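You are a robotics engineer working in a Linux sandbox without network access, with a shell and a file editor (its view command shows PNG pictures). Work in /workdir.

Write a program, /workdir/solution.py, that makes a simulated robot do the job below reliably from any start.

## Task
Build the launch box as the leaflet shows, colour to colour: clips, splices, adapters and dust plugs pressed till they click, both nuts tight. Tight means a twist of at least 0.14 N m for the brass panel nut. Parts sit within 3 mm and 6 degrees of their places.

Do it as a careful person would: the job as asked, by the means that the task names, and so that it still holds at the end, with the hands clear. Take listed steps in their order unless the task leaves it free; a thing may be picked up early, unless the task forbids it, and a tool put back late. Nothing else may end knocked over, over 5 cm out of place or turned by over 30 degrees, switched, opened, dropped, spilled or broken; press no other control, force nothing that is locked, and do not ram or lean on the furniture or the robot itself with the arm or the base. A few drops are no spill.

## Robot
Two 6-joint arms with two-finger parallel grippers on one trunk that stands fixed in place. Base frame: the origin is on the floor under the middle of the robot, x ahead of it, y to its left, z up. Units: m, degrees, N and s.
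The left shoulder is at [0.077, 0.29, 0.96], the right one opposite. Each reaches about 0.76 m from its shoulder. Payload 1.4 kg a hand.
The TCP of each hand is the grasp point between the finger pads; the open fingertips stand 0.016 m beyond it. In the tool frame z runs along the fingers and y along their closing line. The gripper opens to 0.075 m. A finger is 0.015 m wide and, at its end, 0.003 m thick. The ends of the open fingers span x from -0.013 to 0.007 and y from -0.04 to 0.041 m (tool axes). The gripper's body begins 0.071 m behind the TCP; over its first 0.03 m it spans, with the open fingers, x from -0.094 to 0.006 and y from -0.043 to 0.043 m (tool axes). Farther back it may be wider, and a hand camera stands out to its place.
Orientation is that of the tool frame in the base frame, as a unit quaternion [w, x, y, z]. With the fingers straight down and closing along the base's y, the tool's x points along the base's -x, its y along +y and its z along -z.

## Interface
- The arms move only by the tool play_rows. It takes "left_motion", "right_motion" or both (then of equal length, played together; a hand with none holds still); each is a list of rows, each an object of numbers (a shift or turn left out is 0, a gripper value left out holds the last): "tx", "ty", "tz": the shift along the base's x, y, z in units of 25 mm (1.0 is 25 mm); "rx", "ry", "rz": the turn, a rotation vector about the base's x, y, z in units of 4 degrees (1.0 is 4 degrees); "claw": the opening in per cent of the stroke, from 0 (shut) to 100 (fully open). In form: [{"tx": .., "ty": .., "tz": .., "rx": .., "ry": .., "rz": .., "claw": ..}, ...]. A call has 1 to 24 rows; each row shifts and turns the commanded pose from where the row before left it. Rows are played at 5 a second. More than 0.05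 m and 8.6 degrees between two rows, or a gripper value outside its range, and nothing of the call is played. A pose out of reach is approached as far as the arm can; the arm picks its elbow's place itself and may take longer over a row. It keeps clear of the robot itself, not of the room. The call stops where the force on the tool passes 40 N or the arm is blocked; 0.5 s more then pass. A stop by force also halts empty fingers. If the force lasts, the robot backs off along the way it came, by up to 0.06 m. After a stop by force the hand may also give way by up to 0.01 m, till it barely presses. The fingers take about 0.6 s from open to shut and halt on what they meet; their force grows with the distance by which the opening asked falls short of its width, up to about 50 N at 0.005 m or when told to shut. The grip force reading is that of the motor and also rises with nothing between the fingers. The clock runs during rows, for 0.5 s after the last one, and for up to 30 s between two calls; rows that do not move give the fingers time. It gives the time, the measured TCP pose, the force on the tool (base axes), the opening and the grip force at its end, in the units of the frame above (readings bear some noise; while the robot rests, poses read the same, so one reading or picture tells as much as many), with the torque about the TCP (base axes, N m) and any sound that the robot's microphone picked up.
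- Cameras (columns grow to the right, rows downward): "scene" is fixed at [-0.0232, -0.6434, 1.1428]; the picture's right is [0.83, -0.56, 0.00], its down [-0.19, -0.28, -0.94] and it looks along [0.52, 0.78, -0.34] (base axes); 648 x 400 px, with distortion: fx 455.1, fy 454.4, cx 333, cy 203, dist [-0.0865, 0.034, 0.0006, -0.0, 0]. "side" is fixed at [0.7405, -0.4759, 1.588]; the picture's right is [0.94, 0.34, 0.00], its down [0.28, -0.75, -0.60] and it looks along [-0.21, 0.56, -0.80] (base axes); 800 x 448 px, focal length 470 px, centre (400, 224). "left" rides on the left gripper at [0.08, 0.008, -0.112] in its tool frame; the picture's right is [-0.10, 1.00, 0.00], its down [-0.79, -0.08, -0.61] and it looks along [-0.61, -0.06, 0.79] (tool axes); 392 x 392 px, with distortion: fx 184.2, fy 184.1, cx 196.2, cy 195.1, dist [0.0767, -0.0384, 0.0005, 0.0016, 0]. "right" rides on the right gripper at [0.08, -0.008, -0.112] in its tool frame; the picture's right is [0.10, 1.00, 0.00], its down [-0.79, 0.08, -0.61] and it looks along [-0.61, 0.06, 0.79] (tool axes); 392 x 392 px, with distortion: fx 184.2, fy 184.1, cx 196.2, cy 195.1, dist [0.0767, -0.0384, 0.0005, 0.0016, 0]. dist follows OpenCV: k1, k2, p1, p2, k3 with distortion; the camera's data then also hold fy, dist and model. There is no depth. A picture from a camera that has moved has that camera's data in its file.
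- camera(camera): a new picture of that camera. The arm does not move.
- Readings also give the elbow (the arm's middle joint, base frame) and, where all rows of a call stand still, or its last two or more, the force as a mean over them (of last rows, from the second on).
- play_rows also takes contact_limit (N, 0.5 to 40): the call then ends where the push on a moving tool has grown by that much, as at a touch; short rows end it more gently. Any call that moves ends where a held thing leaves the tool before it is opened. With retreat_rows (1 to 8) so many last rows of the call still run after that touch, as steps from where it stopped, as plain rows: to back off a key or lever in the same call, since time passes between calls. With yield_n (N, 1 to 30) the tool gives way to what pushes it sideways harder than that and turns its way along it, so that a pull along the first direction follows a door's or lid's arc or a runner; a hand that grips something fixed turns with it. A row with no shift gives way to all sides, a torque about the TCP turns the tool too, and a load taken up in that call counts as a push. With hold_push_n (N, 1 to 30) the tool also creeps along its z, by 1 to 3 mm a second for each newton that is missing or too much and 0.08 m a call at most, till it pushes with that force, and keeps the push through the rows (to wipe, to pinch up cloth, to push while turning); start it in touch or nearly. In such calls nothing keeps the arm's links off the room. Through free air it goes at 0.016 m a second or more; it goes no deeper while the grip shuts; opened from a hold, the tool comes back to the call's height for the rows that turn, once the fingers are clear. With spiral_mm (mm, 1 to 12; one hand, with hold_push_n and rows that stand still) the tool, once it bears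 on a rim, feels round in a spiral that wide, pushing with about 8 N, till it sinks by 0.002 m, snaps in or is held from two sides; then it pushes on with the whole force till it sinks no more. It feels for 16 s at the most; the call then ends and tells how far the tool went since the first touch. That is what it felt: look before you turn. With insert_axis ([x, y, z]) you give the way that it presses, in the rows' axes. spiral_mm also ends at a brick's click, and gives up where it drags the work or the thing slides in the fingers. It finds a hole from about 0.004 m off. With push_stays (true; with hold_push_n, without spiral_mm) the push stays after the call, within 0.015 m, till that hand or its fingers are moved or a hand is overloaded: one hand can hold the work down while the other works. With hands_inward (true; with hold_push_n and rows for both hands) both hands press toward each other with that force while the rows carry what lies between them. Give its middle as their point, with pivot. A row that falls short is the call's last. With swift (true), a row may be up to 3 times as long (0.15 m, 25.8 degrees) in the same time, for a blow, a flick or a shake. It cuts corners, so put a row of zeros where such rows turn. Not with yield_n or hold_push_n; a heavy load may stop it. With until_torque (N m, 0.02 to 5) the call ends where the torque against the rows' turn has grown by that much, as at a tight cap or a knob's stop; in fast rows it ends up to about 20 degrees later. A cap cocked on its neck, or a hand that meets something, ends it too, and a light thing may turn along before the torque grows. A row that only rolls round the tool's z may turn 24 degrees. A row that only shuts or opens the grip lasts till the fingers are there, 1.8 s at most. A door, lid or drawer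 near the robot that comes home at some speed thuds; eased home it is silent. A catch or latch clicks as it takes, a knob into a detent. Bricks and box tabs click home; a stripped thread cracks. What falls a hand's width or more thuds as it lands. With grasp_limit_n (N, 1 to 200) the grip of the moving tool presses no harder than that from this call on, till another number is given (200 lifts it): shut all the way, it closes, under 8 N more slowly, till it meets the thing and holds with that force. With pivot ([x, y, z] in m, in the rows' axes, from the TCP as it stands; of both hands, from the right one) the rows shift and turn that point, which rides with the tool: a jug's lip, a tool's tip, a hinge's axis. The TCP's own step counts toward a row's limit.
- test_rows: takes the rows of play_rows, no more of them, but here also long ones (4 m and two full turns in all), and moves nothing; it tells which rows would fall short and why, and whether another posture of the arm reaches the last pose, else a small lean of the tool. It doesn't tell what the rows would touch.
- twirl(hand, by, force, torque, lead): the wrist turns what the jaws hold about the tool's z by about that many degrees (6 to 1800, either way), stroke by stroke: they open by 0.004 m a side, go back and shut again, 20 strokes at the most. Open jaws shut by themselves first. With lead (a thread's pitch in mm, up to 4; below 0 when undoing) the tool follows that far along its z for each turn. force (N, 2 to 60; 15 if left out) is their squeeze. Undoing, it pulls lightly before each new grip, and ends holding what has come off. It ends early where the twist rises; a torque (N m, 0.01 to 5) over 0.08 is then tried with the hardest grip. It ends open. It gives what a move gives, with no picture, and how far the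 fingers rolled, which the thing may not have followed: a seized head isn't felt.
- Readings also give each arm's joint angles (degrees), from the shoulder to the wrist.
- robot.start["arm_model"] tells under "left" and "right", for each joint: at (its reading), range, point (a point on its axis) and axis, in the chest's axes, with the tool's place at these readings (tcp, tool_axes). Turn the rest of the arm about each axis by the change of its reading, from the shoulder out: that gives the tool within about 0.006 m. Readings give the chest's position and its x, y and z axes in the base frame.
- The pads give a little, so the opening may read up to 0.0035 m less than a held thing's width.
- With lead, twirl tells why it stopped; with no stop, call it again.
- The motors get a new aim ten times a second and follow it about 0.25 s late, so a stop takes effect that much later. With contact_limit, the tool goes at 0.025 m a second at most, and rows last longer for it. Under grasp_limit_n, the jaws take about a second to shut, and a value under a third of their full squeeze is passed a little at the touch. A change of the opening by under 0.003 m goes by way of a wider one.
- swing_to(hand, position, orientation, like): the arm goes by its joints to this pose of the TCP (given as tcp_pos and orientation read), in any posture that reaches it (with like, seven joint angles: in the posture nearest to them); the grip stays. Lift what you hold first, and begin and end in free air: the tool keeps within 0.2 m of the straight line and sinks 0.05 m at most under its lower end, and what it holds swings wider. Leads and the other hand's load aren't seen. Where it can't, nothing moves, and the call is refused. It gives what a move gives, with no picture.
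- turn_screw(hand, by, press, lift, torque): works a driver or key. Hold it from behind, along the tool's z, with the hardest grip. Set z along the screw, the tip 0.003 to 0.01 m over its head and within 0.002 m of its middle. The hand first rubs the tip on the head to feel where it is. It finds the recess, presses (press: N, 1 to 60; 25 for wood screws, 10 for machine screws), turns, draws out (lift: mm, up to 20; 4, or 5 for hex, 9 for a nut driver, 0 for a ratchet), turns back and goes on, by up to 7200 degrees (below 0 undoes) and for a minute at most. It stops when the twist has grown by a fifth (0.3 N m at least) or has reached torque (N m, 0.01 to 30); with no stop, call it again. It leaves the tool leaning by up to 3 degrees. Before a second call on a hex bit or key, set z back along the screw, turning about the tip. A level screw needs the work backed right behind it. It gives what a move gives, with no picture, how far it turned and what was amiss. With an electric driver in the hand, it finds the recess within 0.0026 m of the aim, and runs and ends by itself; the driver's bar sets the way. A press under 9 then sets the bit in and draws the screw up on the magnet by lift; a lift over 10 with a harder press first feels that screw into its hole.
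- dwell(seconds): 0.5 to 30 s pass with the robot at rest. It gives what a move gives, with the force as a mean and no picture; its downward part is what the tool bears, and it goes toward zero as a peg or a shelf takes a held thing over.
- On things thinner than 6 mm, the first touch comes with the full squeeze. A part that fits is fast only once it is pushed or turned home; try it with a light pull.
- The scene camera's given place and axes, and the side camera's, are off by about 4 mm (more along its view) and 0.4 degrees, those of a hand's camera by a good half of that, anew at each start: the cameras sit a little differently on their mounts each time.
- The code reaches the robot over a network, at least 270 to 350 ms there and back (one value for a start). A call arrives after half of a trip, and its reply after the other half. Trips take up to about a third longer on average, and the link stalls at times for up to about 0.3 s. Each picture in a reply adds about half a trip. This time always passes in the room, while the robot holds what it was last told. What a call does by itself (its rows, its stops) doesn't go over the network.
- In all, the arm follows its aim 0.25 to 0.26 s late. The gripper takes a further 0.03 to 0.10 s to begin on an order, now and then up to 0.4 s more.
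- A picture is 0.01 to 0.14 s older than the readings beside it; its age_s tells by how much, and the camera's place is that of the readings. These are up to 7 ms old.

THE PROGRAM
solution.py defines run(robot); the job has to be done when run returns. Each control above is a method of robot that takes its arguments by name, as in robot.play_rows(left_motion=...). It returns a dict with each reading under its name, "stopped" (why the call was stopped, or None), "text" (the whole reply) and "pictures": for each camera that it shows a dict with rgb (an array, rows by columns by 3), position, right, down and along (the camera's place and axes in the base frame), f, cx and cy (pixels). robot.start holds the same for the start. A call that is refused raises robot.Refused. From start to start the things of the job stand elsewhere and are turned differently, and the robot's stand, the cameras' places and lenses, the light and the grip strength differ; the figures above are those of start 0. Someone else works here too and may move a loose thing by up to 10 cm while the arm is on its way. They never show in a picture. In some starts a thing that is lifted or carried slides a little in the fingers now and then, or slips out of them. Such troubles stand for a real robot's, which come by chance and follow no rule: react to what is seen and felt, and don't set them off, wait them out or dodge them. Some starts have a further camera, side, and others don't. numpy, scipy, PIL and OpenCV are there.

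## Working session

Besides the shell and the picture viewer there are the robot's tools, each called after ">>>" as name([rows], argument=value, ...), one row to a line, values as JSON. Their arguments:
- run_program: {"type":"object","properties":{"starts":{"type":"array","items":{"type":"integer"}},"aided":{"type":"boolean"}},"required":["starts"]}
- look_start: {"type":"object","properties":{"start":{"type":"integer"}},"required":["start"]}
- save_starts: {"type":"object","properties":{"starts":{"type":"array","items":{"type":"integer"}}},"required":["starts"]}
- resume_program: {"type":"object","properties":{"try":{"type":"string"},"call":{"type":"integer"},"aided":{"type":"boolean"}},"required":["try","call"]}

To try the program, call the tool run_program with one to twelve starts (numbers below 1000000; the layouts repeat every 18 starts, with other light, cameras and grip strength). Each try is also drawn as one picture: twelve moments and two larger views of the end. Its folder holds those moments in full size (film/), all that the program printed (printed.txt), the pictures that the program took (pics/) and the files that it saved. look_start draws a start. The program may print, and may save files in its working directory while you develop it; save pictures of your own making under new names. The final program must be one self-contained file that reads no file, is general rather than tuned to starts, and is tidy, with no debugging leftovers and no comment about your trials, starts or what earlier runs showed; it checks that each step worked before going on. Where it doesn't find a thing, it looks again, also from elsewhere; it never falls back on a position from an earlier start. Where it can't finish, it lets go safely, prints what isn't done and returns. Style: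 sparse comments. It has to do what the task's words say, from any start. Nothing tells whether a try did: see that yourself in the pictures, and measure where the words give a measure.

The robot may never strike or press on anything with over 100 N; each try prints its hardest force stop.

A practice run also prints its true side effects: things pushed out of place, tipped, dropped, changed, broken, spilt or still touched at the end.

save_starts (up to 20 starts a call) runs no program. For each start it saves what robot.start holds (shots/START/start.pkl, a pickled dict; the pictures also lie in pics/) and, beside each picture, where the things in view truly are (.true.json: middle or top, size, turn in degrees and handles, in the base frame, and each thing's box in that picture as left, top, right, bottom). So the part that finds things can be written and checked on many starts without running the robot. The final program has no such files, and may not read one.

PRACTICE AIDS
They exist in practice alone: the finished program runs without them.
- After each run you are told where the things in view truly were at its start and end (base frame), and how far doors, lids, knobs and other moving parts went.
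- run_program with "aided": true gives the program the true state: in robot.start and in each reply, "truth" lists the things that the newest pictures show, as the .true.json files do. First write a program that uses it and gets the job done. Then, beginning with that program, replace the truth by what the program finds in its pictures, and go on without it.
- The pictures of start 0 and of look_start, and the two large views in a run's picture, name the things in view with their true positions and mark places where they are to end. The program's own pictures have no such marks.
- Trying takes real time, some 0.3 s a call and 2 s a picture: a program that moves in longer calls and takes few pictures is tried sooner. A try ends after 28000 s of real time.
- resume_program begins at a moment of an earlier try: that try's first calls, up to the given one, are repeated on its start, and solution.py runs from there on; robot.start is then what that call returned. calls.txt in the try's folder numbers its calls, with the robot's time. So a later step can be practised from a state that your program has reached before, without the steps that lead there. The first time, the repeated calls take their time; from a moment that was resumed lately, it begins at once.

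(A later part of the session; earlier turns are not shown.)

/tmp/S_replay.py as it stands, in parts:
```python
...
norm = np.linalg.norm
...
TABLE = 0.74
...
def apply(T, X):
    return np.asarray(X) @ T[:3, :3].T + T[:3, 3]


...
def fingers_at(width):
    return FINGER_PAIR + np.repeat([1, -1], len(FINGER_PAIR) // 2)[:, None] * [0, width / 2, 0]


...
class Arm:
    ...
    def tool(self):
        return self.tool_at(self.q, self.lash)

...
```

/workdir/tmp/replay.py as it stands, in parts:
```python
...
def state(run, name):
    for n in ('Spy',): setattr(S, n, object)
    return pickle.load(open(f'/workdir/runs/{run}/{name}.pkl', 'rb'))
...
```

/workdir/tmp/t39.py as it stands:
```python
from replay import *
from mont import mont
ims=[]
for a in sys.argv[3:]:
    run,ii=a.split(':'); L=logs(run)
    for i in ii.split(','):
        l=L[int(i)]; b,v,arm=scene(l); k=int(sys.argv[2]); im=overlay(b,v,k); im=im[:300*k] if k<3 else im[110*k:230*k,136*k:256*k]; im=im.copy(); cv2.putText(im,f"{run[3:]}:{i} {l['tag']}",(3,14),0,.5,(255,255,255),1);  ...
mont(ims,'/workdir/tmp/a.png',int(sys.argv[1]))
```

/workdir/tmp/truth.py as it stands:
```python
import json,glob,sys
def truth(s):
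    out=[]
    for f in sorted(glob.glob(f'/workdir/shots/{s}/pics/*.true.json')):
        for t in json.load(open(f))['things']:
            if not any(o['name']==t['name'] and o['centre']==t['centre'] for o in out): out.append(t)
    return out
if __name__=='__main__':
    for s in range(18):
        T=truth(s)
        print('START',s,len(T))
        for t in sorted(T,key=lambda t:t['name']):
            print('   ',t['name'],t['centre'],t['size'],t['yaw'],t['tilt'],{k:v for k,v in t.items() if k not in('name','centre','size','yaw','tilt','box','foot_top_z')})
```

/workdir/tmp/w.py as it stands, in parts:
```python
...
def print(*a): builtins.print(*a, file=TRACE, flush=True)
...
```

```bash
cd /workdir; cat tmp/mont.py; ls runs/035_start{57,61,83,69,60}/trouble*
```

```text
import cv2,numpy as np,sys
def mont(ims,out,cols=3,s=1.0):
    ims=[cv2.imread(i) if isinstance(i,str) else i for i in ims]
    ims=[cv2.resize(i,None,fx=s,fy=s,interpolation=cv2.INTER_CUBIC) for i in ims]
    h=max(i.shape[0] for i in ims); w=max(i.shape[1] for i in ims)
    rows=(len(ims)+cols-1)//cols
    g=np.zeros((rows*h,cols*w,3),np.uint8)
    for k,i in enumerate(ims):
        g[k//cols*h:k//cols*h+i.shape[0],k%cols*w:k%cols*w+i.shape[1]]=i
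    cv2.imwrite(out,g)
if __name__=='__main__':
    mont(sys.argv[4:],sys.argv[1],int(sys.argv[2]),float(sys.argv[3]))
runs/035_start57/trouble_322.png
runs/035_start57/trouble_789.png
runs/035_start57/trouble_860.png
runs/035_start60/trouble_253.png
runs/035_start60/trouble_349.png
runs/035_start60/trouble_434.png
runs/035_start60/trouble_682.png
runs/035_start61/trouble_241.png
runs/035_start61/trouble_314.png
runs/035_start61/trouble_360.png
runs/035_start61/trouble_393.png
runs/035_start61/trouble_494.png
runs/035_start61/trouble_604.png
runs/035_start61/trouble_633.png
runs/035_start61/trouble_860.png
runs/035_start61/trouble_869.png
runs/035_start69/trouble_241.png
runs/035_start69/trouble_267.png
runs/035_start69/trouble_557.png
runs/035_start69/trouble_773.png
runs/035_start69/trouble_960.png
runs/035_start83/trouble_1340.png
runs/035_start83/trouble_1435.png
runs/035_start83/trouble_1457.png
runs/035_start83/trouble_447.png
runs/035_start83/trouble_452.png
runs/035_start83/trouble_488.png
```

```bash
cd /workdir/runs; python3 ../tmp/mont.py ../tmp/a.png 4 0.55 035_start57/trouble_322.png 035_start57/trouble_860.png 035_start61/trouble_633.png 035_start83/trouble_447.png 035_start69/trouble_241.png 035_start69/trouble_267.png 035_start60/trouble_349.png 035_start60/trouble_434.png 035_start83/trouble_1340.png 035_start83/trouble_1435.png 035_start69/trouble_773.png 035_start83/trouble_488.png
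```

```text
(no output)
```

View /workdir/tmp/a.png

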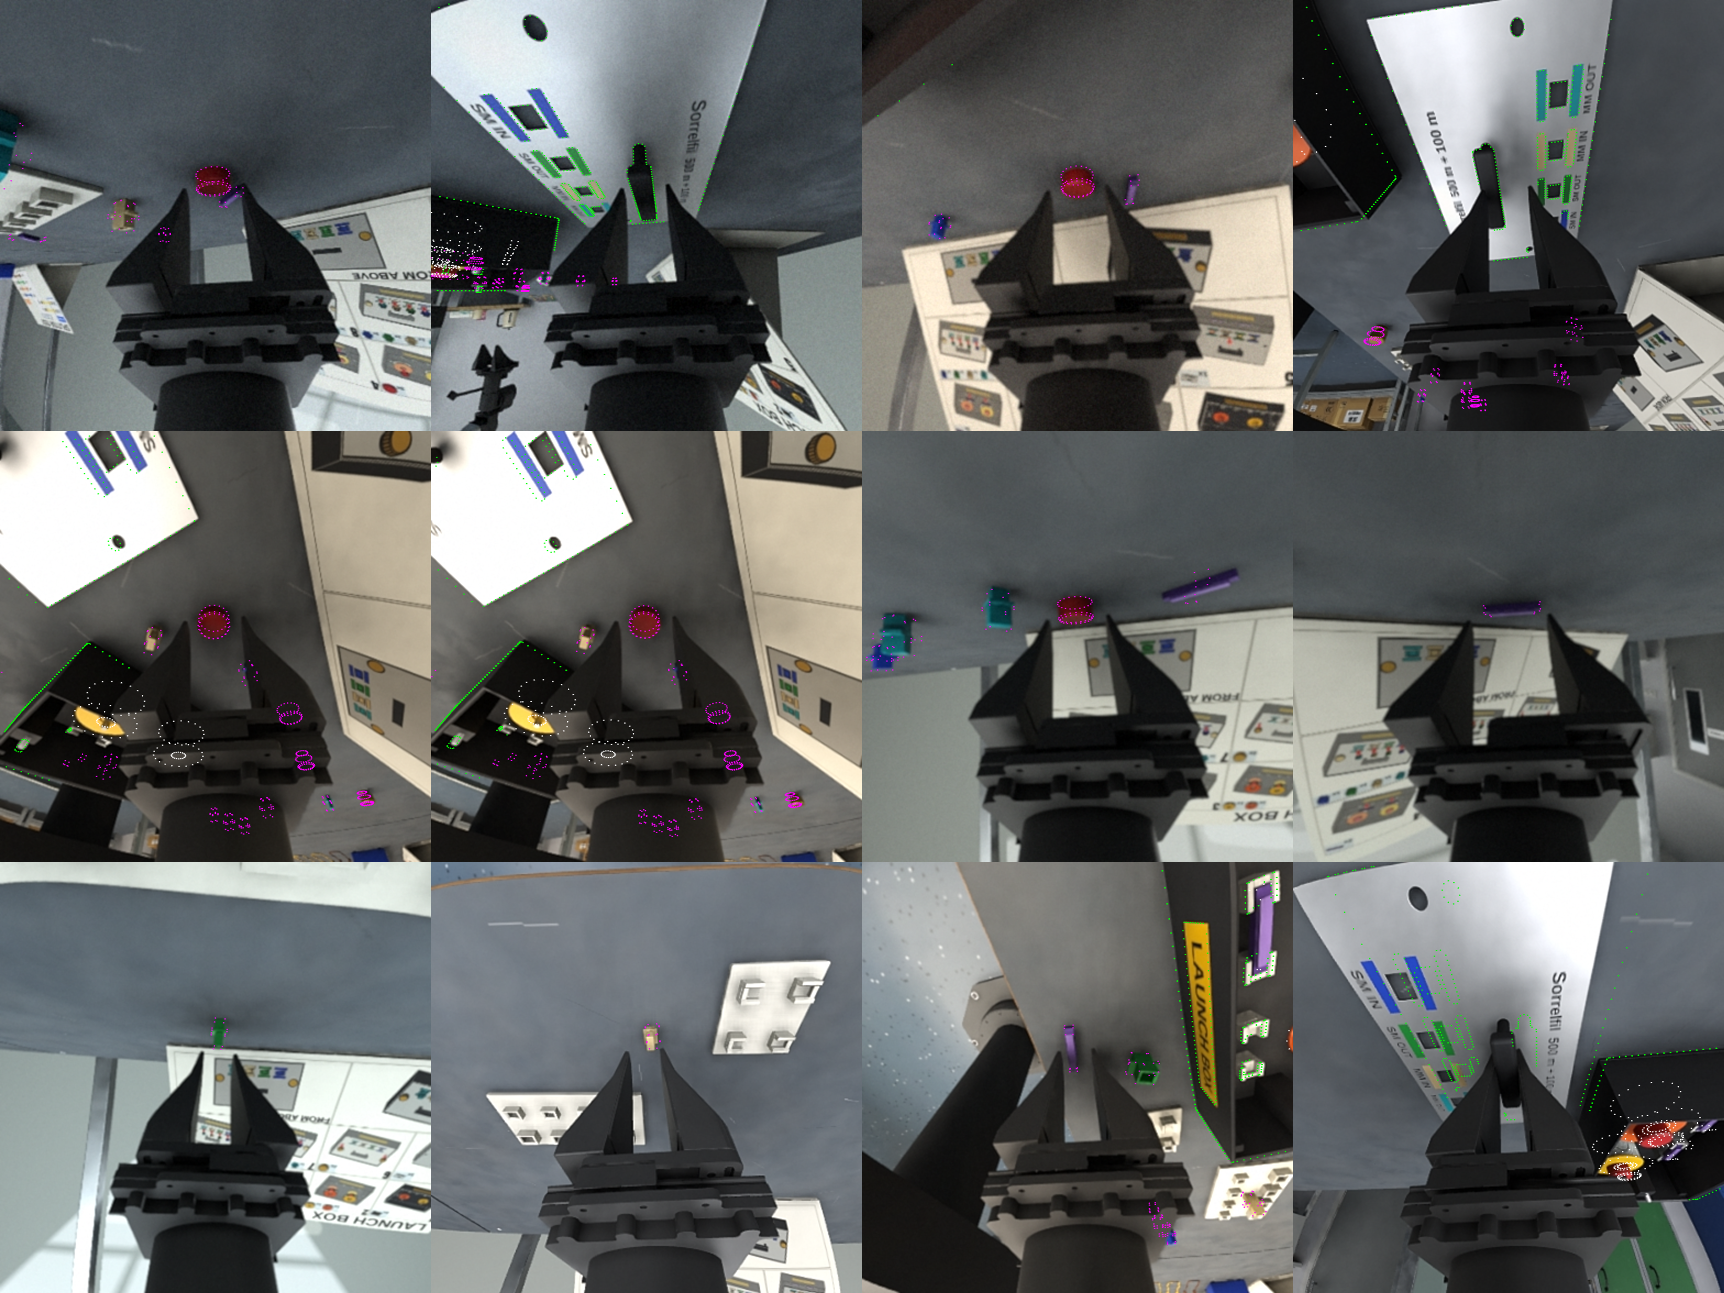

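```bash
cd /workdir/tmp; grep -n "def state" -A8 replay.py; cat > t96.py <<'E'
from replay import *
for run,n in [('035_start57',322),('035_start57',860),('035_start61',633),('035_start83',447),('035_start69',241),('035_start69',267),('035_start60',349),('035_start60',434),('035_start83',1340),('035_start83',1435),('035_start69',773),('035_start83',488),('035_start83',452),('035_start61',241)]:
    job=state(run,'tr_%d'%n); a=job.active
    t=[t for t in job.bench.things if t.failed]
    t=min(t,key=lambda t:norm(t.centre-a.tool[:3,3])) if t else None
    print(run,n,a.side,'q',np.degrees(a.q).round(1),'aim-q',np.degrees(a.aim-a.q),'F',a.force,'stic J2',np.degrees(a.stiction[1]), 'low %.1f'%((apply(a.tool,fingers_at(a.width))[:,2].min()-TABLE)*1e3), t and ('plan low %.1f'%((apply(t.failed[-1],fingers_at(a.width))[:,2].min()-TABLE)*1e3), 'lift %.1f'%(t.lift*1e3)))
E
python3 t96.py
```

```text
64:def state(run, name):
65-    for n in ('Spy',): setattr(S, n, object)
66-    return pickle.load(open(f'/workdir/runs/{run}/{name}.pkl', 'rb'))
67-def survey(s):
68-    L = pickle.load(open(f'/tmp/survey{s}.pkl', 'rb')); sc = [scene(l) for l in L]
69-    return sc[0][0], [x[1] for x in sc], L
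035_start57 322 left q [-32.3  67.6  53.8  20.    0.3   0.8] aim-q [-0.08  1.03 -0.48  0.56 -0.28 -0.25] F [-4.1  2.1  1.5] stic J2 [-1.06  0.49] low 5.2 ('plan low 4.0', 'lift -0.3')
035_start57 860 left q [15.5 74.8 32.3 67.5 28.1 81.7] aim-q [-0.18 -1.11  0.41 -0.44  0.    0.15] F [ 7.2  1.9 -0.5] stic J2 [-0.9   0.53] low 12.1 ('plan low 12.0', 'lift 0.0')
035_start61 633 left q [-8.8 75.6 33.5 42.2 -0.7  4.3] aim-q [-0.05 -0.74 -0.21  0.16  0.04  0.06] F [10.8 -2.  -1.6] stic J2 [-1.17  0.91] low 8.1 ('plan low 4.0', 'lift -0.4')
035_start83 447 left q [ 3.9 73.9 31.2 69.2  1.9 90. ] aim-q [0.33 2.3  0.22 0.03 0.1  0.16] F [ 3.5 -0.8  4.2] stic J2 [-1.11  0.91] low 25.8 ('plan low 12.0', 'lift 0.0')
035_start69 241 left q [  1.3  75.1  32.8  69.   -0.9 114. ] aim-q [ 0.09 -1.04  0.41 -0.58  0.06  0.31] F [-10.8  -0.6   0. ] stic J2 [-1.05  0.66] low 9.7 ('plan low 4.0', 'lift -0.2')
035_start69 267 left q [  1.1  74.9  32.5  69.1  -1.7 113.4] aim-q [-0.06  1.61 -0.9   0.59 -0.29 -0.11] F [-4.4  0.5  2.5] stic J2 [-1.05  0.52] low 14.0 ('plan low 4.0', 'lift -0.2')
035_start60 349 left q [-17.   73.4  45.7  16.6  -0.4   2.2] aim-q [ 0.08  0.81 -0.04 -0.   -0.24  0.01] F [-6.3  2.   1.8] stic J2 [-1.05  0.58] low 6.7 ('plan low 4.0', 'lift -1.0')
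035_start60 434 left q [-15.9  74.5  45.1  18.6 -27.4 -26.8] aim-q [-0.07  1.52 -0.36  0.43 -0.37 -0.12] F [ 2.7 -0.7  1.3] stic J2 [-1.05  0.75] low 5.2 ('plan low 1.5', 'lift -0.5')
035_start83 1340 right q [19.6 74.7 42.7 16.3 18.7 13.7] aim-q [-0.03  1.23 -0.09  0.21 -0.07 -0.01] F [-2.1 -0.8  2.2] stic J2 [-1.12  0.55] low 19.8 ('plan low 13.0', 'lift -1.5')
035_start83 1435 left q [-38.9  75.9  25.   73.1   3.2 -45.3] aim-q [ 0.03 -0.54  1.77 -1.13  0.01 -0.23] F [-7.6  5.4  0. ] stic J2 [-1.14  0.72] low 30.7 ('plan low 13.0', 'lift 0.0')
035_start69 773 left q [-20.6  22.1 136.7  19.9  -1.   76. ] aim-q [0. 0. 0. 0. 0. 0.] F [0.7 0.2 0.4] stic J2 [-0.81  0.75] low -0.8 ('plan low 2.0', 'lift 0.0')
035_start83 488 left q [ 10.   79.   25.   75.2  -7.8 -87.4] aim-q [0. 0. 0. 0. 0. 0.] F [10.   1.1 -4.2] stic J2 [-1.11  1.06] low 2.2 None
035_start83 452 left q [ 3.8 75.7 24.5 75.   1.7 89.7] aim-q [-0.01  0.06 -0.14  0.02 -0.08  0.12] F [-9.6 -0.6 -0.9] stic J2 [-1.11  0.91] low 38.6 ('plan low 12.0', 'lift 0.0')
035_start61 241 left q [  1.   50.5  72.2  55.9  -0.6 -15.1] aim-q [0. 0. 0. 0. 0. 0.] F [1.5 0.2 1.5] stic J2 [-1.11  0.48] low 47.0 None
```

```bash
cd /workdir; grep -n "Q_LOW\|Q_HIGH" src/a_geom.py | head -4; awk '/do blue dust|do green dust|do teal dust|do beige dust/{f=1} f' runs/035_start99/trace.txt | cut -c1-150 | head -120
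```

```text
121:Q_LOW, Q_HIGH = rad([-110, -40, 19, -88, -88, -118]), rad([110, 118, 170, 88, 88, 118])
168:    return -90.0 if q is None else np.degrees(min((q - Q_LOW).min(), (Q_HIGH - q).min()))
 1871 #1202 do blue dust plug
 1871 #1202  inspect plug/6(661,132,0.9 y0 t0)
            -> True plug/6(661,132,0.0 y90 t0)
 1878 #1206  shift plug/6(661,132,0.0 y90 t0)
 1878 #1206   take left plug/6(661,132,0.0 y90 t0) G(c3.6 p36 o27)
             -> width 10.8 grip [ 0.36 -0.66 -1.55 -0.6   0.   -0.  ]
 1899 #1223   set_down left 
 1914 #1232  inspect plug/6(409,484,0.0 y69 t0)
            -> True plug/6(409,485,0.0 y68 t0)
 1921 #1236  take left plug/6(409,485,0.0 y68 t0) G(c2.1 p0 o22)
            -> width 5.1 grip [ 0.29 -0.    1.63  0.   -0.22 -0.  ]
 1936 #1247  fit blue dust plug
         touch 1 aim [0. 0.] at [ 0.61 -0.39] out [-0.09  1.  ] rot [-0.55  0.37 -0.2 ] sunk 6.7 F [-3.4  1.6  3.7] J6 81
  ! 1257 play_rows None ['heard: snap']
 1957 #1260 do green dust plug
 1957 #1260  inspect plug/4(734,-80,0.7 y0 t0)
            -> True plug/4(739,-79,0.0 y72 t0)
 1971 #1266  shift plug/4(739,-79,0.0 y72 t0)
 1971 #1266   take right plug/4(739,-79,0.0 y72 t0) G(c17.2 p58 o26)
Trying again: the fingers do not get down beside the plug.
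 1989 #1280 do green dust plug
 1989 #1280  bring_case 
 1989 #1280   locate case/None(446,280,0.0 y85 t0)
 1999 #1284  inspect plug/4(736,-79,-3.0 y72 t0)
            -> True plug/4(737,-80,0.0 y71 t0)
 2013 #1290  shift plug/4(737,-80,0.0 y71 t0)
 2013 #1290   take right plug/4(737,-80,0.0 y71 t0) G(c22.0 p58 o26)
             -> width 4.8 grip [-1.88  0.    0.2   0.   -0.1   0.  ]
 2046 #1317   set_down right 
 2062 #1327  inspect plug/4(392,21,0.0 y71 t0)
            -> True plug/4(390,18,0.0 y70 t0)
 2078 #1335  take left plug/4(390,18,0.0 y70 t0) G(c2.6 p0 o22)
            -> width 5.1 grip [-0.97 -0.   -0.29 -0.   -0.2  -0.  ]
 2097 #1348  fit green dust plug
         touch 1 aim [0. 0.] at [ 0.58 -0.18] out [-0.01  1.  ] rot [0.18 0.   0.27] sunk 3.6 F [ 0.6 -0.5  1.8] J6 86
  ! 1357 play_rows None ['heard: snap']
 2115 #1360 do beige dust plug
 2115 #1360  inspect plug/3(731,10,-0.1 y0 t0)
            -> True plug/3(729,10,0.0 y57 t0)
 2121 #1364  shift plug/3(729,10,0.0 y57 t0)
 2121 #1364   take left plug/3(729,10,0.0 y57 t0) G(c17.8 p60 o29)
Trying again: the fingers have missed the plug.
 2152 #1389 do beige dust plug
 2152 #1389  bring_case 
 2152 #1389   locate case/None(446,280,0.0 y85 t0)
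 2158 #1393  inspect plug/3(729,10,0.5 y57 t0)
            -> True plug/3(751,2,0.0 y-93 t103)
 2165 #1397  shift plug/3(751,2,0.0 y-93 t103)
 2165 #1397   rake plug/3(751,2,0.0 y-93 t103)
 2183 #1408  inspect plug/3(733,9,-0.8 y-89 t103)
            -> True plug/3(747,4,0.0 y-94 t103)
 2188 #1412  shift plug/3(747,4,0.0 y-94 t103)
 2188 #1412   rake plug/3(747,4,0.0 y-94 t103)
 2209 #1426  inspect plug/3(732,9,0.3 y-88 t103)
            -> True plug/3(750,2,0.0 y-96 t103)
 2214 #1430  shift plug/3(750,2,0.0 y-96 t103)
 2214 #1430   rake plug/3(750,2,0.0 y-96 t103)
 2230 #1440  inspect plug/3(733,9,-0.3 y-88 t103)
            -> True plug/3(752,1,0.0 y-97 t103)
 2237 #1446  shift plug/3(752,1,0.0 y-97 t103)
 2237 #1446   rake plug/3(752,1,0.0 y-97 t103)
 2257 #1460  inspect plug/3(734,9,-0.7 y-89 t103)
            -> True plug/3(751,2,0.0 y-96 t103)
 2262 #1464  shift plug/3(751,2,0.0 y-96 t103)
 2262 #1464   rake plug/3(751,2,0.0 y-96 t103)
 2282 #1477  inspect plug/3(734,10,-0.7 y-91 t103)
            -> True plug/3(751,3,0.0 y-96 t103)
 2287 #1481  shift plug/3(751,3,0.0 y-96 t103)
 2287 #1481   rake plug/3(751,3,0.0 y-96 t103)
 2304 #1492  inspect plug/3(734,10,-0.4 y-90 t103)
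            -> True plug/3(752,2,0.0 y-97 t103)
 2311 #1498  shift plug/3(752,2,0.0 y-97 t103)
 2311 #1498   rake plug/3(752,2,0.0 y-97 t103)
 2331 #1512  inspect plug/3(734,10,-0.9 y-91 t103)
            -> True plug/3(747,5,0.0 y-99 t103)
 2336 #1516  shift plug/3(747,5,0.0 y-99 t103)
 2336 #1516   rake plug/3(747,5,0.0 y-99 t103)
 2353 #1526  inspect plug/3(732,10,0.1 y-90 t103)
            -> True plug/3(751,3,0.0 y-99 t103)
 2358 #1530  shift plug/3(751,3,0.0 y-99 t103)
 2358 #1530   rake plug/3(751,3,0.0 y-99 t103)
Trying again: the plug does not get within reach.
 2374 #1540 do beige dust plug
 2374 #1540  bring_case 
 2374 #1540   locate case/None(445,280,0.0 y85 t0)
 2380 #1544  inspect plug/3(734,10,-0.7 y-91 t103)
            -> True plug/3(751,4,0.0 y-97 t103)
 2388 #1548  shift plug/3(751,4,0.0 y-97 t103)
 2388 #1548   rake plug/3(751,4,0.0 y-97 t103)
 2411 #1564  inspect plug/3(734,10,-0.6 y-92 t103)
            -> True plug/3(751,3,0.0 y-96 t103)
 2417 #1570  shift plug/3(751,3,0.0 y-96 t103)
 2417 #1570   rake plug/3(751,3,0.0 y-96 t103)
 2435 #1581  inspect plug/3(734,10,-0.6 y-92 t103)
            -> True plug/3(749,5,0.0 y-99 t103)
 2441 #1587  shift plug/3(749,5,0.0 y-99 t103)
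 2441 #1587   rake plug/3(749,5,0.0 y-99 t103)
 2465 #1603  inspect plug/3(733,10,0.0 y-91 t103)
            -> True plug/3(752,3,0.0 y-98 t103)
 2472 #1609  shift plug/3(752,3,0.0 y-98 t103)
 2472 #1609   rake plug/3(752,3,0.0 y-98 t103)
 2489 #1620  inspect plug/3(735,11,-0.7 y-93 t103)
            -> True plug/3(750,4,0.0 y-100 t103)
 2498 #1628  shift plug/3(750,4,0.0 y-100 t103)
 2498 #1628   rake plug/3(750,4,0.0 y-100 t103)
 2520 #1643  inspect plug/3(734,10,-0.4 y-92 t103)
            -> True plug/3(750,4,0.0 y-99 t103)
 2525 #1647  shift plug/3(750,4,0.0 y-99 t103)
 2525 #1647   rake plug/3(750,4,0.0 y-99 t103)
 2545 #1660  inspect plug/3(734,10,-0.3 y-93 t103)
            -> True plug/3(751,4,0.0 y-98 t103)
 2550 #1664  shift plug/3(751,4,0.0 y-98 t103)
 2550 #1664   rake plug/3(751,4,0.0 y-98 t103)
 2568 #1676  inspect plug/3(735,11,-0.6 y-94 t103)
            -> True plug/3(752,4,0.0 y-99 t103)
 2573 #1680  shift plug/3(752,4,0.0 y-99 t103)
 2573 #1680   rake plug/3(752,4,0.0 y-99 t103)
 2592 #1692  inspect plug/3(735,11,0.3 y-92 t103)
            -> True plug/3(750,4,0.0 y-99 t103)
 2597 #1696  shift plug/3(750,4,0.0 y-99 t103)
```

```bash
cd /workdir; sed -n 1,140p runs/035_start61/trace.txt | cut -c1-170
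```

```text
    0 #0 survey 
  case case/None(498,203,0.0 y-89 t0) panel panel/None(547,441,0.0 y-5 t0) 
   clip/1(657,214,-1.4 y0 t0) spool/2(356,471,7.8 y0 t0) plug/3(606,330,1.8 y0 t0) plug/6(680,70,-0.6 y0 t0) splice/7(662,222,11.2 y0 t0) clip/1(358,253,-0.1 y0 t0) nut/3
  154 #88 bring_case 
  154 #88  locate case/None(498,203,0.0 y-89 t0)
  169 #92  shift case/None(498,203,0.0 y-89 t0)
  169 #92   clear place/None(464,247,0.0 y-76 t0) case/None(498,203,0.0 y-89 t0)
  169 #92   take left case/None(498,203,0.0 y-89 t0) G(c0.1 p0 o19)
             -> width 2.7 grip [-1.06 -0.13 -1.02 -0.19  0.08  0.23]
  187 #103   set_down left 
  201 #114   locate case/None(464,246,0.0 y-77 t0)
  203 #116  locate case/None(464,246,0.0 y-77 t0)
  220 #128 do yellow spool
  220 #128  inspect spool/3(425,644,10.1 y0 t0)
            -> True spool/3(426,645,0.0 y2 t0)
  231 #132  take left spool/3(426,645,0.0 y2 t0) G(c6.4 p0 o72)
            -> width 55.1 grip [ 0.34 -0.37  1.1   0.28 -0.28 -3.1 ]
  258 #152  fit yellow spool
         touch 1 aim [0. 0.] at [-0.8 -0.3] out [-0.94 -0.35] rot [-0.06  0.62  6.99] sunk -1.8 F [-0.9  1.5  4. ] J6 -15
         touch 2 aim [0. 0.] at [-1.98 -0.93] out [-0.96 -0.29] rot [0.62 1.03 3.73] sunk -0.7 F [-6.6  0.1  4.3] J6 -12
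         touch 3 aim [0. 0.] at [-2.06 -0.77] out [-0.96 -0.28] rot [1.16 1.59 3.92] sunk -0.7 F [-6.9  0.9  2.2] J6 -11
         touch 4 aim [0. 0.] at [-4.78 -1.51] out [-0.9  -0.44] rot [ 1.81  2.49 14.49] sunk -10.8 F [-8.4  0.4  5.3] J6 -20
         touch 5 aim [0. 0.] at [-4.62 -1.88] out [-0.84 -0.54] rot [ 0.74  1.77 20.85] sunk -10.3 F [-9.   1.6 11.3] J6 -26
  ! 241 swing_to stopped (left hand): the force on the tool passed its limit at 40 N (the readings are from after the stop); the commanded pose is now the measured one []
Trying again: the left arm stopped: stopped (left hand): the force on the tool passed its limit at 40 N (the readings are from after the stop); the commanded pose is now 
  353 #243 set_down left 
  366 #251 do yellow spool
  366 #251  bring_case 
  366 #251   locate case/None(468,246,0.0 y-79 t0)
  370 #253  inspect spool/3(361,568,0.0 y-178 t0)
            -> True spool/3(365,569,0.0 y3 t0)
  376 #257  take left spool/3(365,569,0.0 y3 t0) G(c6.0 p0 o72)
            -> width 54.7 grip [ 0.08 -0.19 -0.62 -0.18 -0.16 -0.28]
  395 #270  fit yellow spool
         touch 1 aim [0. 0.] at [ 1.59 -0.21] out [-0.99 -0.16] rot [ 0.15  0.04 -6.01] sunk 7.0 F [-9.3  0.   0.5] J6 -4
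  427 #295 do orange spool
  427 #295  inspect spool/2(356,470,9.0 y0 t0)
            -> True spool/2(358,468,0.0 y1 t0)
  432 #299  take left spool/2(358,468,0.0 y1 t0) G(c5.8 p0 o72)
            -> width 54.7 grip [-0.45  0.1   0.26  0.32 -0.26 -0.43]
  448 #312  fit orange spool
            weak case 0.58 pic 97
Trying again: the case is not where it was.
  457 #316 set_down left 
  479 #328 do orange spool
  479 #328  bring_case 
  479 #328   locate case/None(468,246,0.0 y-79 t0)
  481 #330  inspect spool/2(365,546,0.0 y84 t0)
            -> True spool/2(364,547,0.0 y-6 t0)
  488 #334  take left spool/2(364,547,0.0 y-6 t0) G(c5.2 p0 o72)
            -> width 55.1 grip [-0.4   0.12  0.86 -0.6   0.28  0.87]
  504 #346  fit orange spool
            weak case 0.61 pic 105
            weak case 0.60 pic 106
            weak case 0.55 pic 107
Trying again: the case is not where it was.
  529 #362 set_down left 
  543 #370 do orange spool
  543 #370  bring_case 
  543 #370   locate case/None(470,247,0.0 y-79 t0)
  547 #372  inspect spool/2(374,529,0.0 y-131 t0)
            -> True spool/2(375,530,0.0 y-1 t0)
  553 #376  take left spool/2(375,530,0.0 y-1 t0) G(c5.5 p0 o72)
            -> width 54.7 grip [-0.09  0.06  1.3  -0.4   0.04  2.1 ]
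  570 #387  fit orange spool
            weak case 0.60 pic 115
            weak case 0.56 pic 116
Trying again: the case is not where it was.
  586 #395 set_down left 
  607 #407 do orange spool
            weak case 0.00 pic 118
            weak panel 0.33 pic 118
            weak panel 0.59 pic 120
            weak panel 0.64 pic 121
            weak panel 0.64 pic 122
            weak case 0.00 pic 123
            weak case 0.00 pic 124
            weak case 0.00 pic 125
            weak panel 0.00 pic 125
            weak case 0.00 pic 126
            weak panel 0.00 pic 126
            weak case 0.00 pic 127
            weak panel 0.00 pic 127
            weak panel 0.00 pic 128
            weak panel 0.00 pic 130
            weak panel 0.66 pic 131
            weak case 0.04 pic 132
            weak panel 0.00 pic 132
            weak case 0.00 pic 133
            weak panel 0.00 pic 133
            weak case 0.00 pic 134
            weak panel 0.00 pic 134
            weak case 0.04 pic 135
            weak panel 0.00 pic 135
            weak panel 0.43 pic 136
            weak panel 0.00 pic 137
            weak case 0.00 pic 138
            weak panel 0.00 pic 138
            weak panel 0.54 pic 139
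            weak panel 0.35 pic 140
            weak case 0.37 pic 141
            weak panel 0.37 pic 141
            weak case 0.00 pic 142
            weak panel 0.00 pic 142
            weak panel 0.00 pic 143
            weak case 0.06 pic 144
            weak panel 0.00 pic 144
            weak case 0.62 pic 145
            weak panel 0.31 pic 145
  712 #464  bring_case 
  712 #464   locate case/None(465,242,0.0 y-78 t0)
  719 #467  inspect spool/2(377,532,0.0 y1 t0)
            -> True spool/2(378,533,0.0 y0 t0)
  729 #471  take left spool/2(378,533,0.0 y0 t0) G(c5.3 p0 o72)
            -> width 55.1 grip [-0.25 -0.08 -0.13 -0.53  0.19  1.27]
  745 #482  fit orange spool
            weak case 0.61 pic 152
            weak case 0.61 pic 153
            weak case 0.57 pic 154
Trying again: the case is not where it was.
  767 #496 set_down left 
  781 #503 do orange spool
  781 #503  bring_case 
  781 #503   locate case/None(470,247,0.0 y-79 t0)
  784 #505  inspect spool/2(364,537,0.0 y-107 t0)
            -> True spool/2(363,538,0.0 y1 t0)
  791 #509  take left spool/2(363,538,0.0 y1 t0) G(c5.6 p0 o72)
            -> width 55.1 grip [-0.44  0.71  1.56 -0.16  0.48  2.81]
  809 #522  fit orange spool
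         touch 1 aim [0. 0.] at [2.15 0.4 ] out [-0.92 -0.39] rot [-0.78  0.27 -4.67] sunk 8.0 F [-10.6   2.2   0.7] J6 -17
  839 #546 do clip on the yellow spool
  839 #546  inspect clip/1(358,254,0.7 y0 t0)
            -> True clip/1(359,254,0.0 y3 t0)
  845 #550  take left clip/1(359,254,0.0 y3 t0) G(c5.3 p0 o33)
            -> width 22.4 grip [ 0.02 -0.23  0.49  0.47  0.34 -0.28]
  860 #562  fit clip on the yellow spool
            weak case 0.68 pic 172
         touch 1 aim [0. 0.] at [-0.18  0.16] out [-0.11 -0.99] rot [-0.3   0.18 -1.82] sunk 4.6 F [-0.7  1.   1.8] J6 -74
  ! 580 play_rows None ['heard: snap']
  890 #583 do clip on the orange spool
```

```bash
cd /workdir/tmp; grep -n "def fit_edges" -B48 -A62 ../src/b_vision.py; python3 t39.py 3 2 035_start61:97,107,116,154,78,80; grep -c weak ../runs/035_start*/trace.txt
```

```text
270-    def blobs(self, hue, skip=False):
271-        """Patches of one colour class, largest first."""
272-        own = (self.colours == hue) & ~(self.hand | skip)
273-        count, labels = cv2.connectedComponents(np.uint8(grown(own, 1)))
274-        rows, columns = np.nonzero(own)
275-        label, beside_hand, out = labels[rows, columns], grown(self.hand, 1), []
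276-        for k in np.flatnonzero(np.bincount(label, minlength=count) >= 10):
277-            uv = np.c_[columns, rows][label == k]
278-            ray, at = self.rays(uv.mean(0)), tuple(uv.T[::-1])
279-            whole = (uv > 0).all() and (uv < self.size - 1).all() and not beside_hand[at].any()
280-            out.append(Blob(hue, uv, self.T[:3, 3], self.T[:3, :3] @ ray, len(uv) * ray[2] ** 3 / self.f.prod(),
281-                            np.percentile(hue_saturation(self.balanced[at])[1], 80), whole))
282-        return sorted(out, key=lambda b: -b.angle)
283-
284-
285-def visible_edges(view, model, M):
286-    """Edge points of a model at M (in the camera's frame), with image normals and colour steps."""
287-    eye = inv(M)[:3, 3]
288-    P, T = model.edges(eye)
289-    X = apply(M, P)
290-    keep = (X[:, 2] > 0.03) & view.shows(view.project(X))
291-    P, T = P[keep], T[keep]
292-    keep = model.cast(eye, unit(P - eye))[0] > norm(P - eye, axis=1) - 0.4 * MM
293-    P, T = P[keep], T[keep]
294-    uv = view.project(apply(M, P))
295-    N = unit(view.project(apply(M, P + T * 1e-4)) - uv)[:, ::-1] * [-1, 1]
296-    beside = uv + N * np.array([-1.4, -0.3, 0.3, 1.4])[:, None, None]
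297-    rgb = model.rgb[model.cast(eye, view.rays(beside.reshape(-1, 2)) @ M[:3, :3])[1]].reshape(4, -1, 3)
298-    keep = (rgb[1] != rgb[2]).any(1) & (rgb[0] == rgb[1]).all(1) & (rgb[2] == rgb[3]).all(1)
299-    return P[keep], N[keep], unit(rgb[2] - rgb[1])[keep]
300-
301-
302-def match_edges(view, uv, N, step, reach):
303-    """The nearest strong colour step along each normal, and a weight for it."""
304-    s = np.arange(-reach - 0.75, reach + 0.76, 0.25)
305-    line = uv[:, None] + N[:, None] * s[:, None]
306-    side = N[:, None, ::-1] * [0.7, -0.7]
307-    g = np.einsum('nsc,nc->ns', sum(view.sample(line + e * side) for e in (-1, 0, 1)) / 3, step)
308-    g, s = g[:, 4:] - g[:, :-4], s[3:-3]
309-    peak = (g[:, 1:-1] >= g[:, :-2]) & (g[:, 1:-1] > g[:, 2:])
310-    j = (g[:, 1:-1] * peak * np.exp(-0.5 * (s / reach) ** 2)).argmax(1)
311-    i = np.arange(len(uv))
312-    a, b, c = g[i, j], g[i, j + 1], g[i, j + 2]
313-    good = peak[i, j] & (b > 7)
314-    offset = np.where(good, s[j] + 0.125 * (a - c) / np.minimum(a - 2 * b + c, -1e-6), 0)
315-    return uv + N * offset[:, None], good * np.clip(b / 30, 0, 1)
316-
317-
318:def fit_edges(view, model, M, reaches, spread, least):
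319-    """Refines M. Returns it with the share of edges met and the information on its twist."""
320-    start, prior = M, np.diag((0.3 / np.array(spread)) ** 2)
321-    for n, reach in enumerate(reaches):
322-        if n % 2 == 0 or n == len(reaches) - 1:
323-            P, N, step = visible_edges(view, model, M)
324-        if len(P) < 25:
325-            return M, 0.0, prior
326-        found, weight = match_edges(view, view.project(apply(M, P)), N, step, reach)
327-        for _ in range(3):
328-            r, J = jacobian(lambda v: ((view.project(apply(M @ twist(v), P)) - found) * N).sum(1), np.zeros(6), 1e-5)
329-            w = weight / (1 + (r / (0.15 * reach)) ** 2)
330-            H = J.T @ (J * w[:, None])
331-            M = M @ twist(-np.linalg.solve(H + prior, J.T @ (w * r) + prior @ untwist(inv(start) @ M)))
332-    return M, np.sum((weight > 0) & (abs(r) < 0.6)) / max(len(r), least), H + prior
333-
334-
335-# ---------------------------------------------------------------- small parts in pictures
336-
337-def slab_faces(solid):
338-    """Faces of a slab: corner points, outward normal, and the shading channels that they feed."""
339-    _, c, h, mark = solid
340-    low, high = rings(solid)
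341-    faces = [(high, UP), (low, -UP)]
342-    if h[2] > 1e-4:
343-        faces += [(np.array([low[i - 1], low[i], high[i], high[i - 1]]), unit((low[i - 1] + high[i]) / 2 - c))
344-                  for i in range(len(low))]
345-    out = []
346-    for points, n in faces:
347-        feed = [0, 0, 0, 1] if mark == 'dark' else np.r_[n ** 2, 0] * (mark != 'none')
348-        out.append((points, n, tuple(255.0 * np.array(feed)), mark == 'light'))
349-    return out
350-
351-
352-class Shape(Solids):
353-    """A small part as a stack of slabs, drawn as coverage maps for its differently lit faces."""
354-    FINE = 5
355-
356-    def __init__(self, slabs, matt=0.5):
357-        super().__init__(slabs)
358-        self.matt = matt
359-        self.light = any(s[3] == 'light' for s in slabs)
360-        faces = [(s[1][2], f) for s in slabs for f in slab_faces(s)]
361-        self.level = np.array([z for z, _ in faces])
362-        self.span = np.array([s[2][2] + (s[2][2] < 1e-4) * 2 * MM for s in slabs for _ in slab_faces(s)])
363-        self.points = np.vstack([f[0] for _, f in faces])
364-        self.ends = np.cumsum([0] + [len(f[0]) for _, f in faces])
365-        self.normals = np.array([f[1] for _, f in faces])
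366-        self.feeds = [f[2] for _, f in faces]
367-        self.cap = np.array([f[3] for _, f in faces])
368-
369-    def sides(self):
370-        """The orientations in which the part can lie on its side, with its top toward x."""
371-        out, a = [], rad(np.arange(50, 131))
372-        for axis in range(1 if self.lathed else 2):
373-            height = ((self.hull - self.middle)[:, [axis, 2]] @ [np.sin(a), -np.cos(a)]).max(0)
374-            out += [rot_y(a[i]) @ rot_z(-axis * np.pi / 2) for i in range(12, 69) if height[i - 12:i + 13].argmin() == 12]
375-        return out
376-
377-    def draw(self, view, M, up, corner, size):
378-        eye, bright = inv(M)[:3, 3], self.cap & (self.normals @ up > 0.7)
379-        uv = np.int32(((view.project(apply(M, self.points)) - corner + 0.5) * self.FINE - 0.5) * 16)
380-        canvas = np.zeros((size[1] * self.FINE, size[0] * self.FINE, 4), np.uint8)
../runs/035_start117/trace.txt:16
../runs/035_start57/trace.txt:14
../runs/035_start60/trace.txt:19
../runs/035_start61/trace.txt:66
../runs/035_start67/trace.txt:14
../runs/035_start69/trace.txt:57
../runs/035_start71/trace.txt:14
../runs/035_start72/trace.txt:8
../runs/035_start73/trace.txt:123
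../runs/035_start83/trace.txt:55
../runs/035_start91/trace.txt:14
../runs/035_start99/trace.txt:60
```

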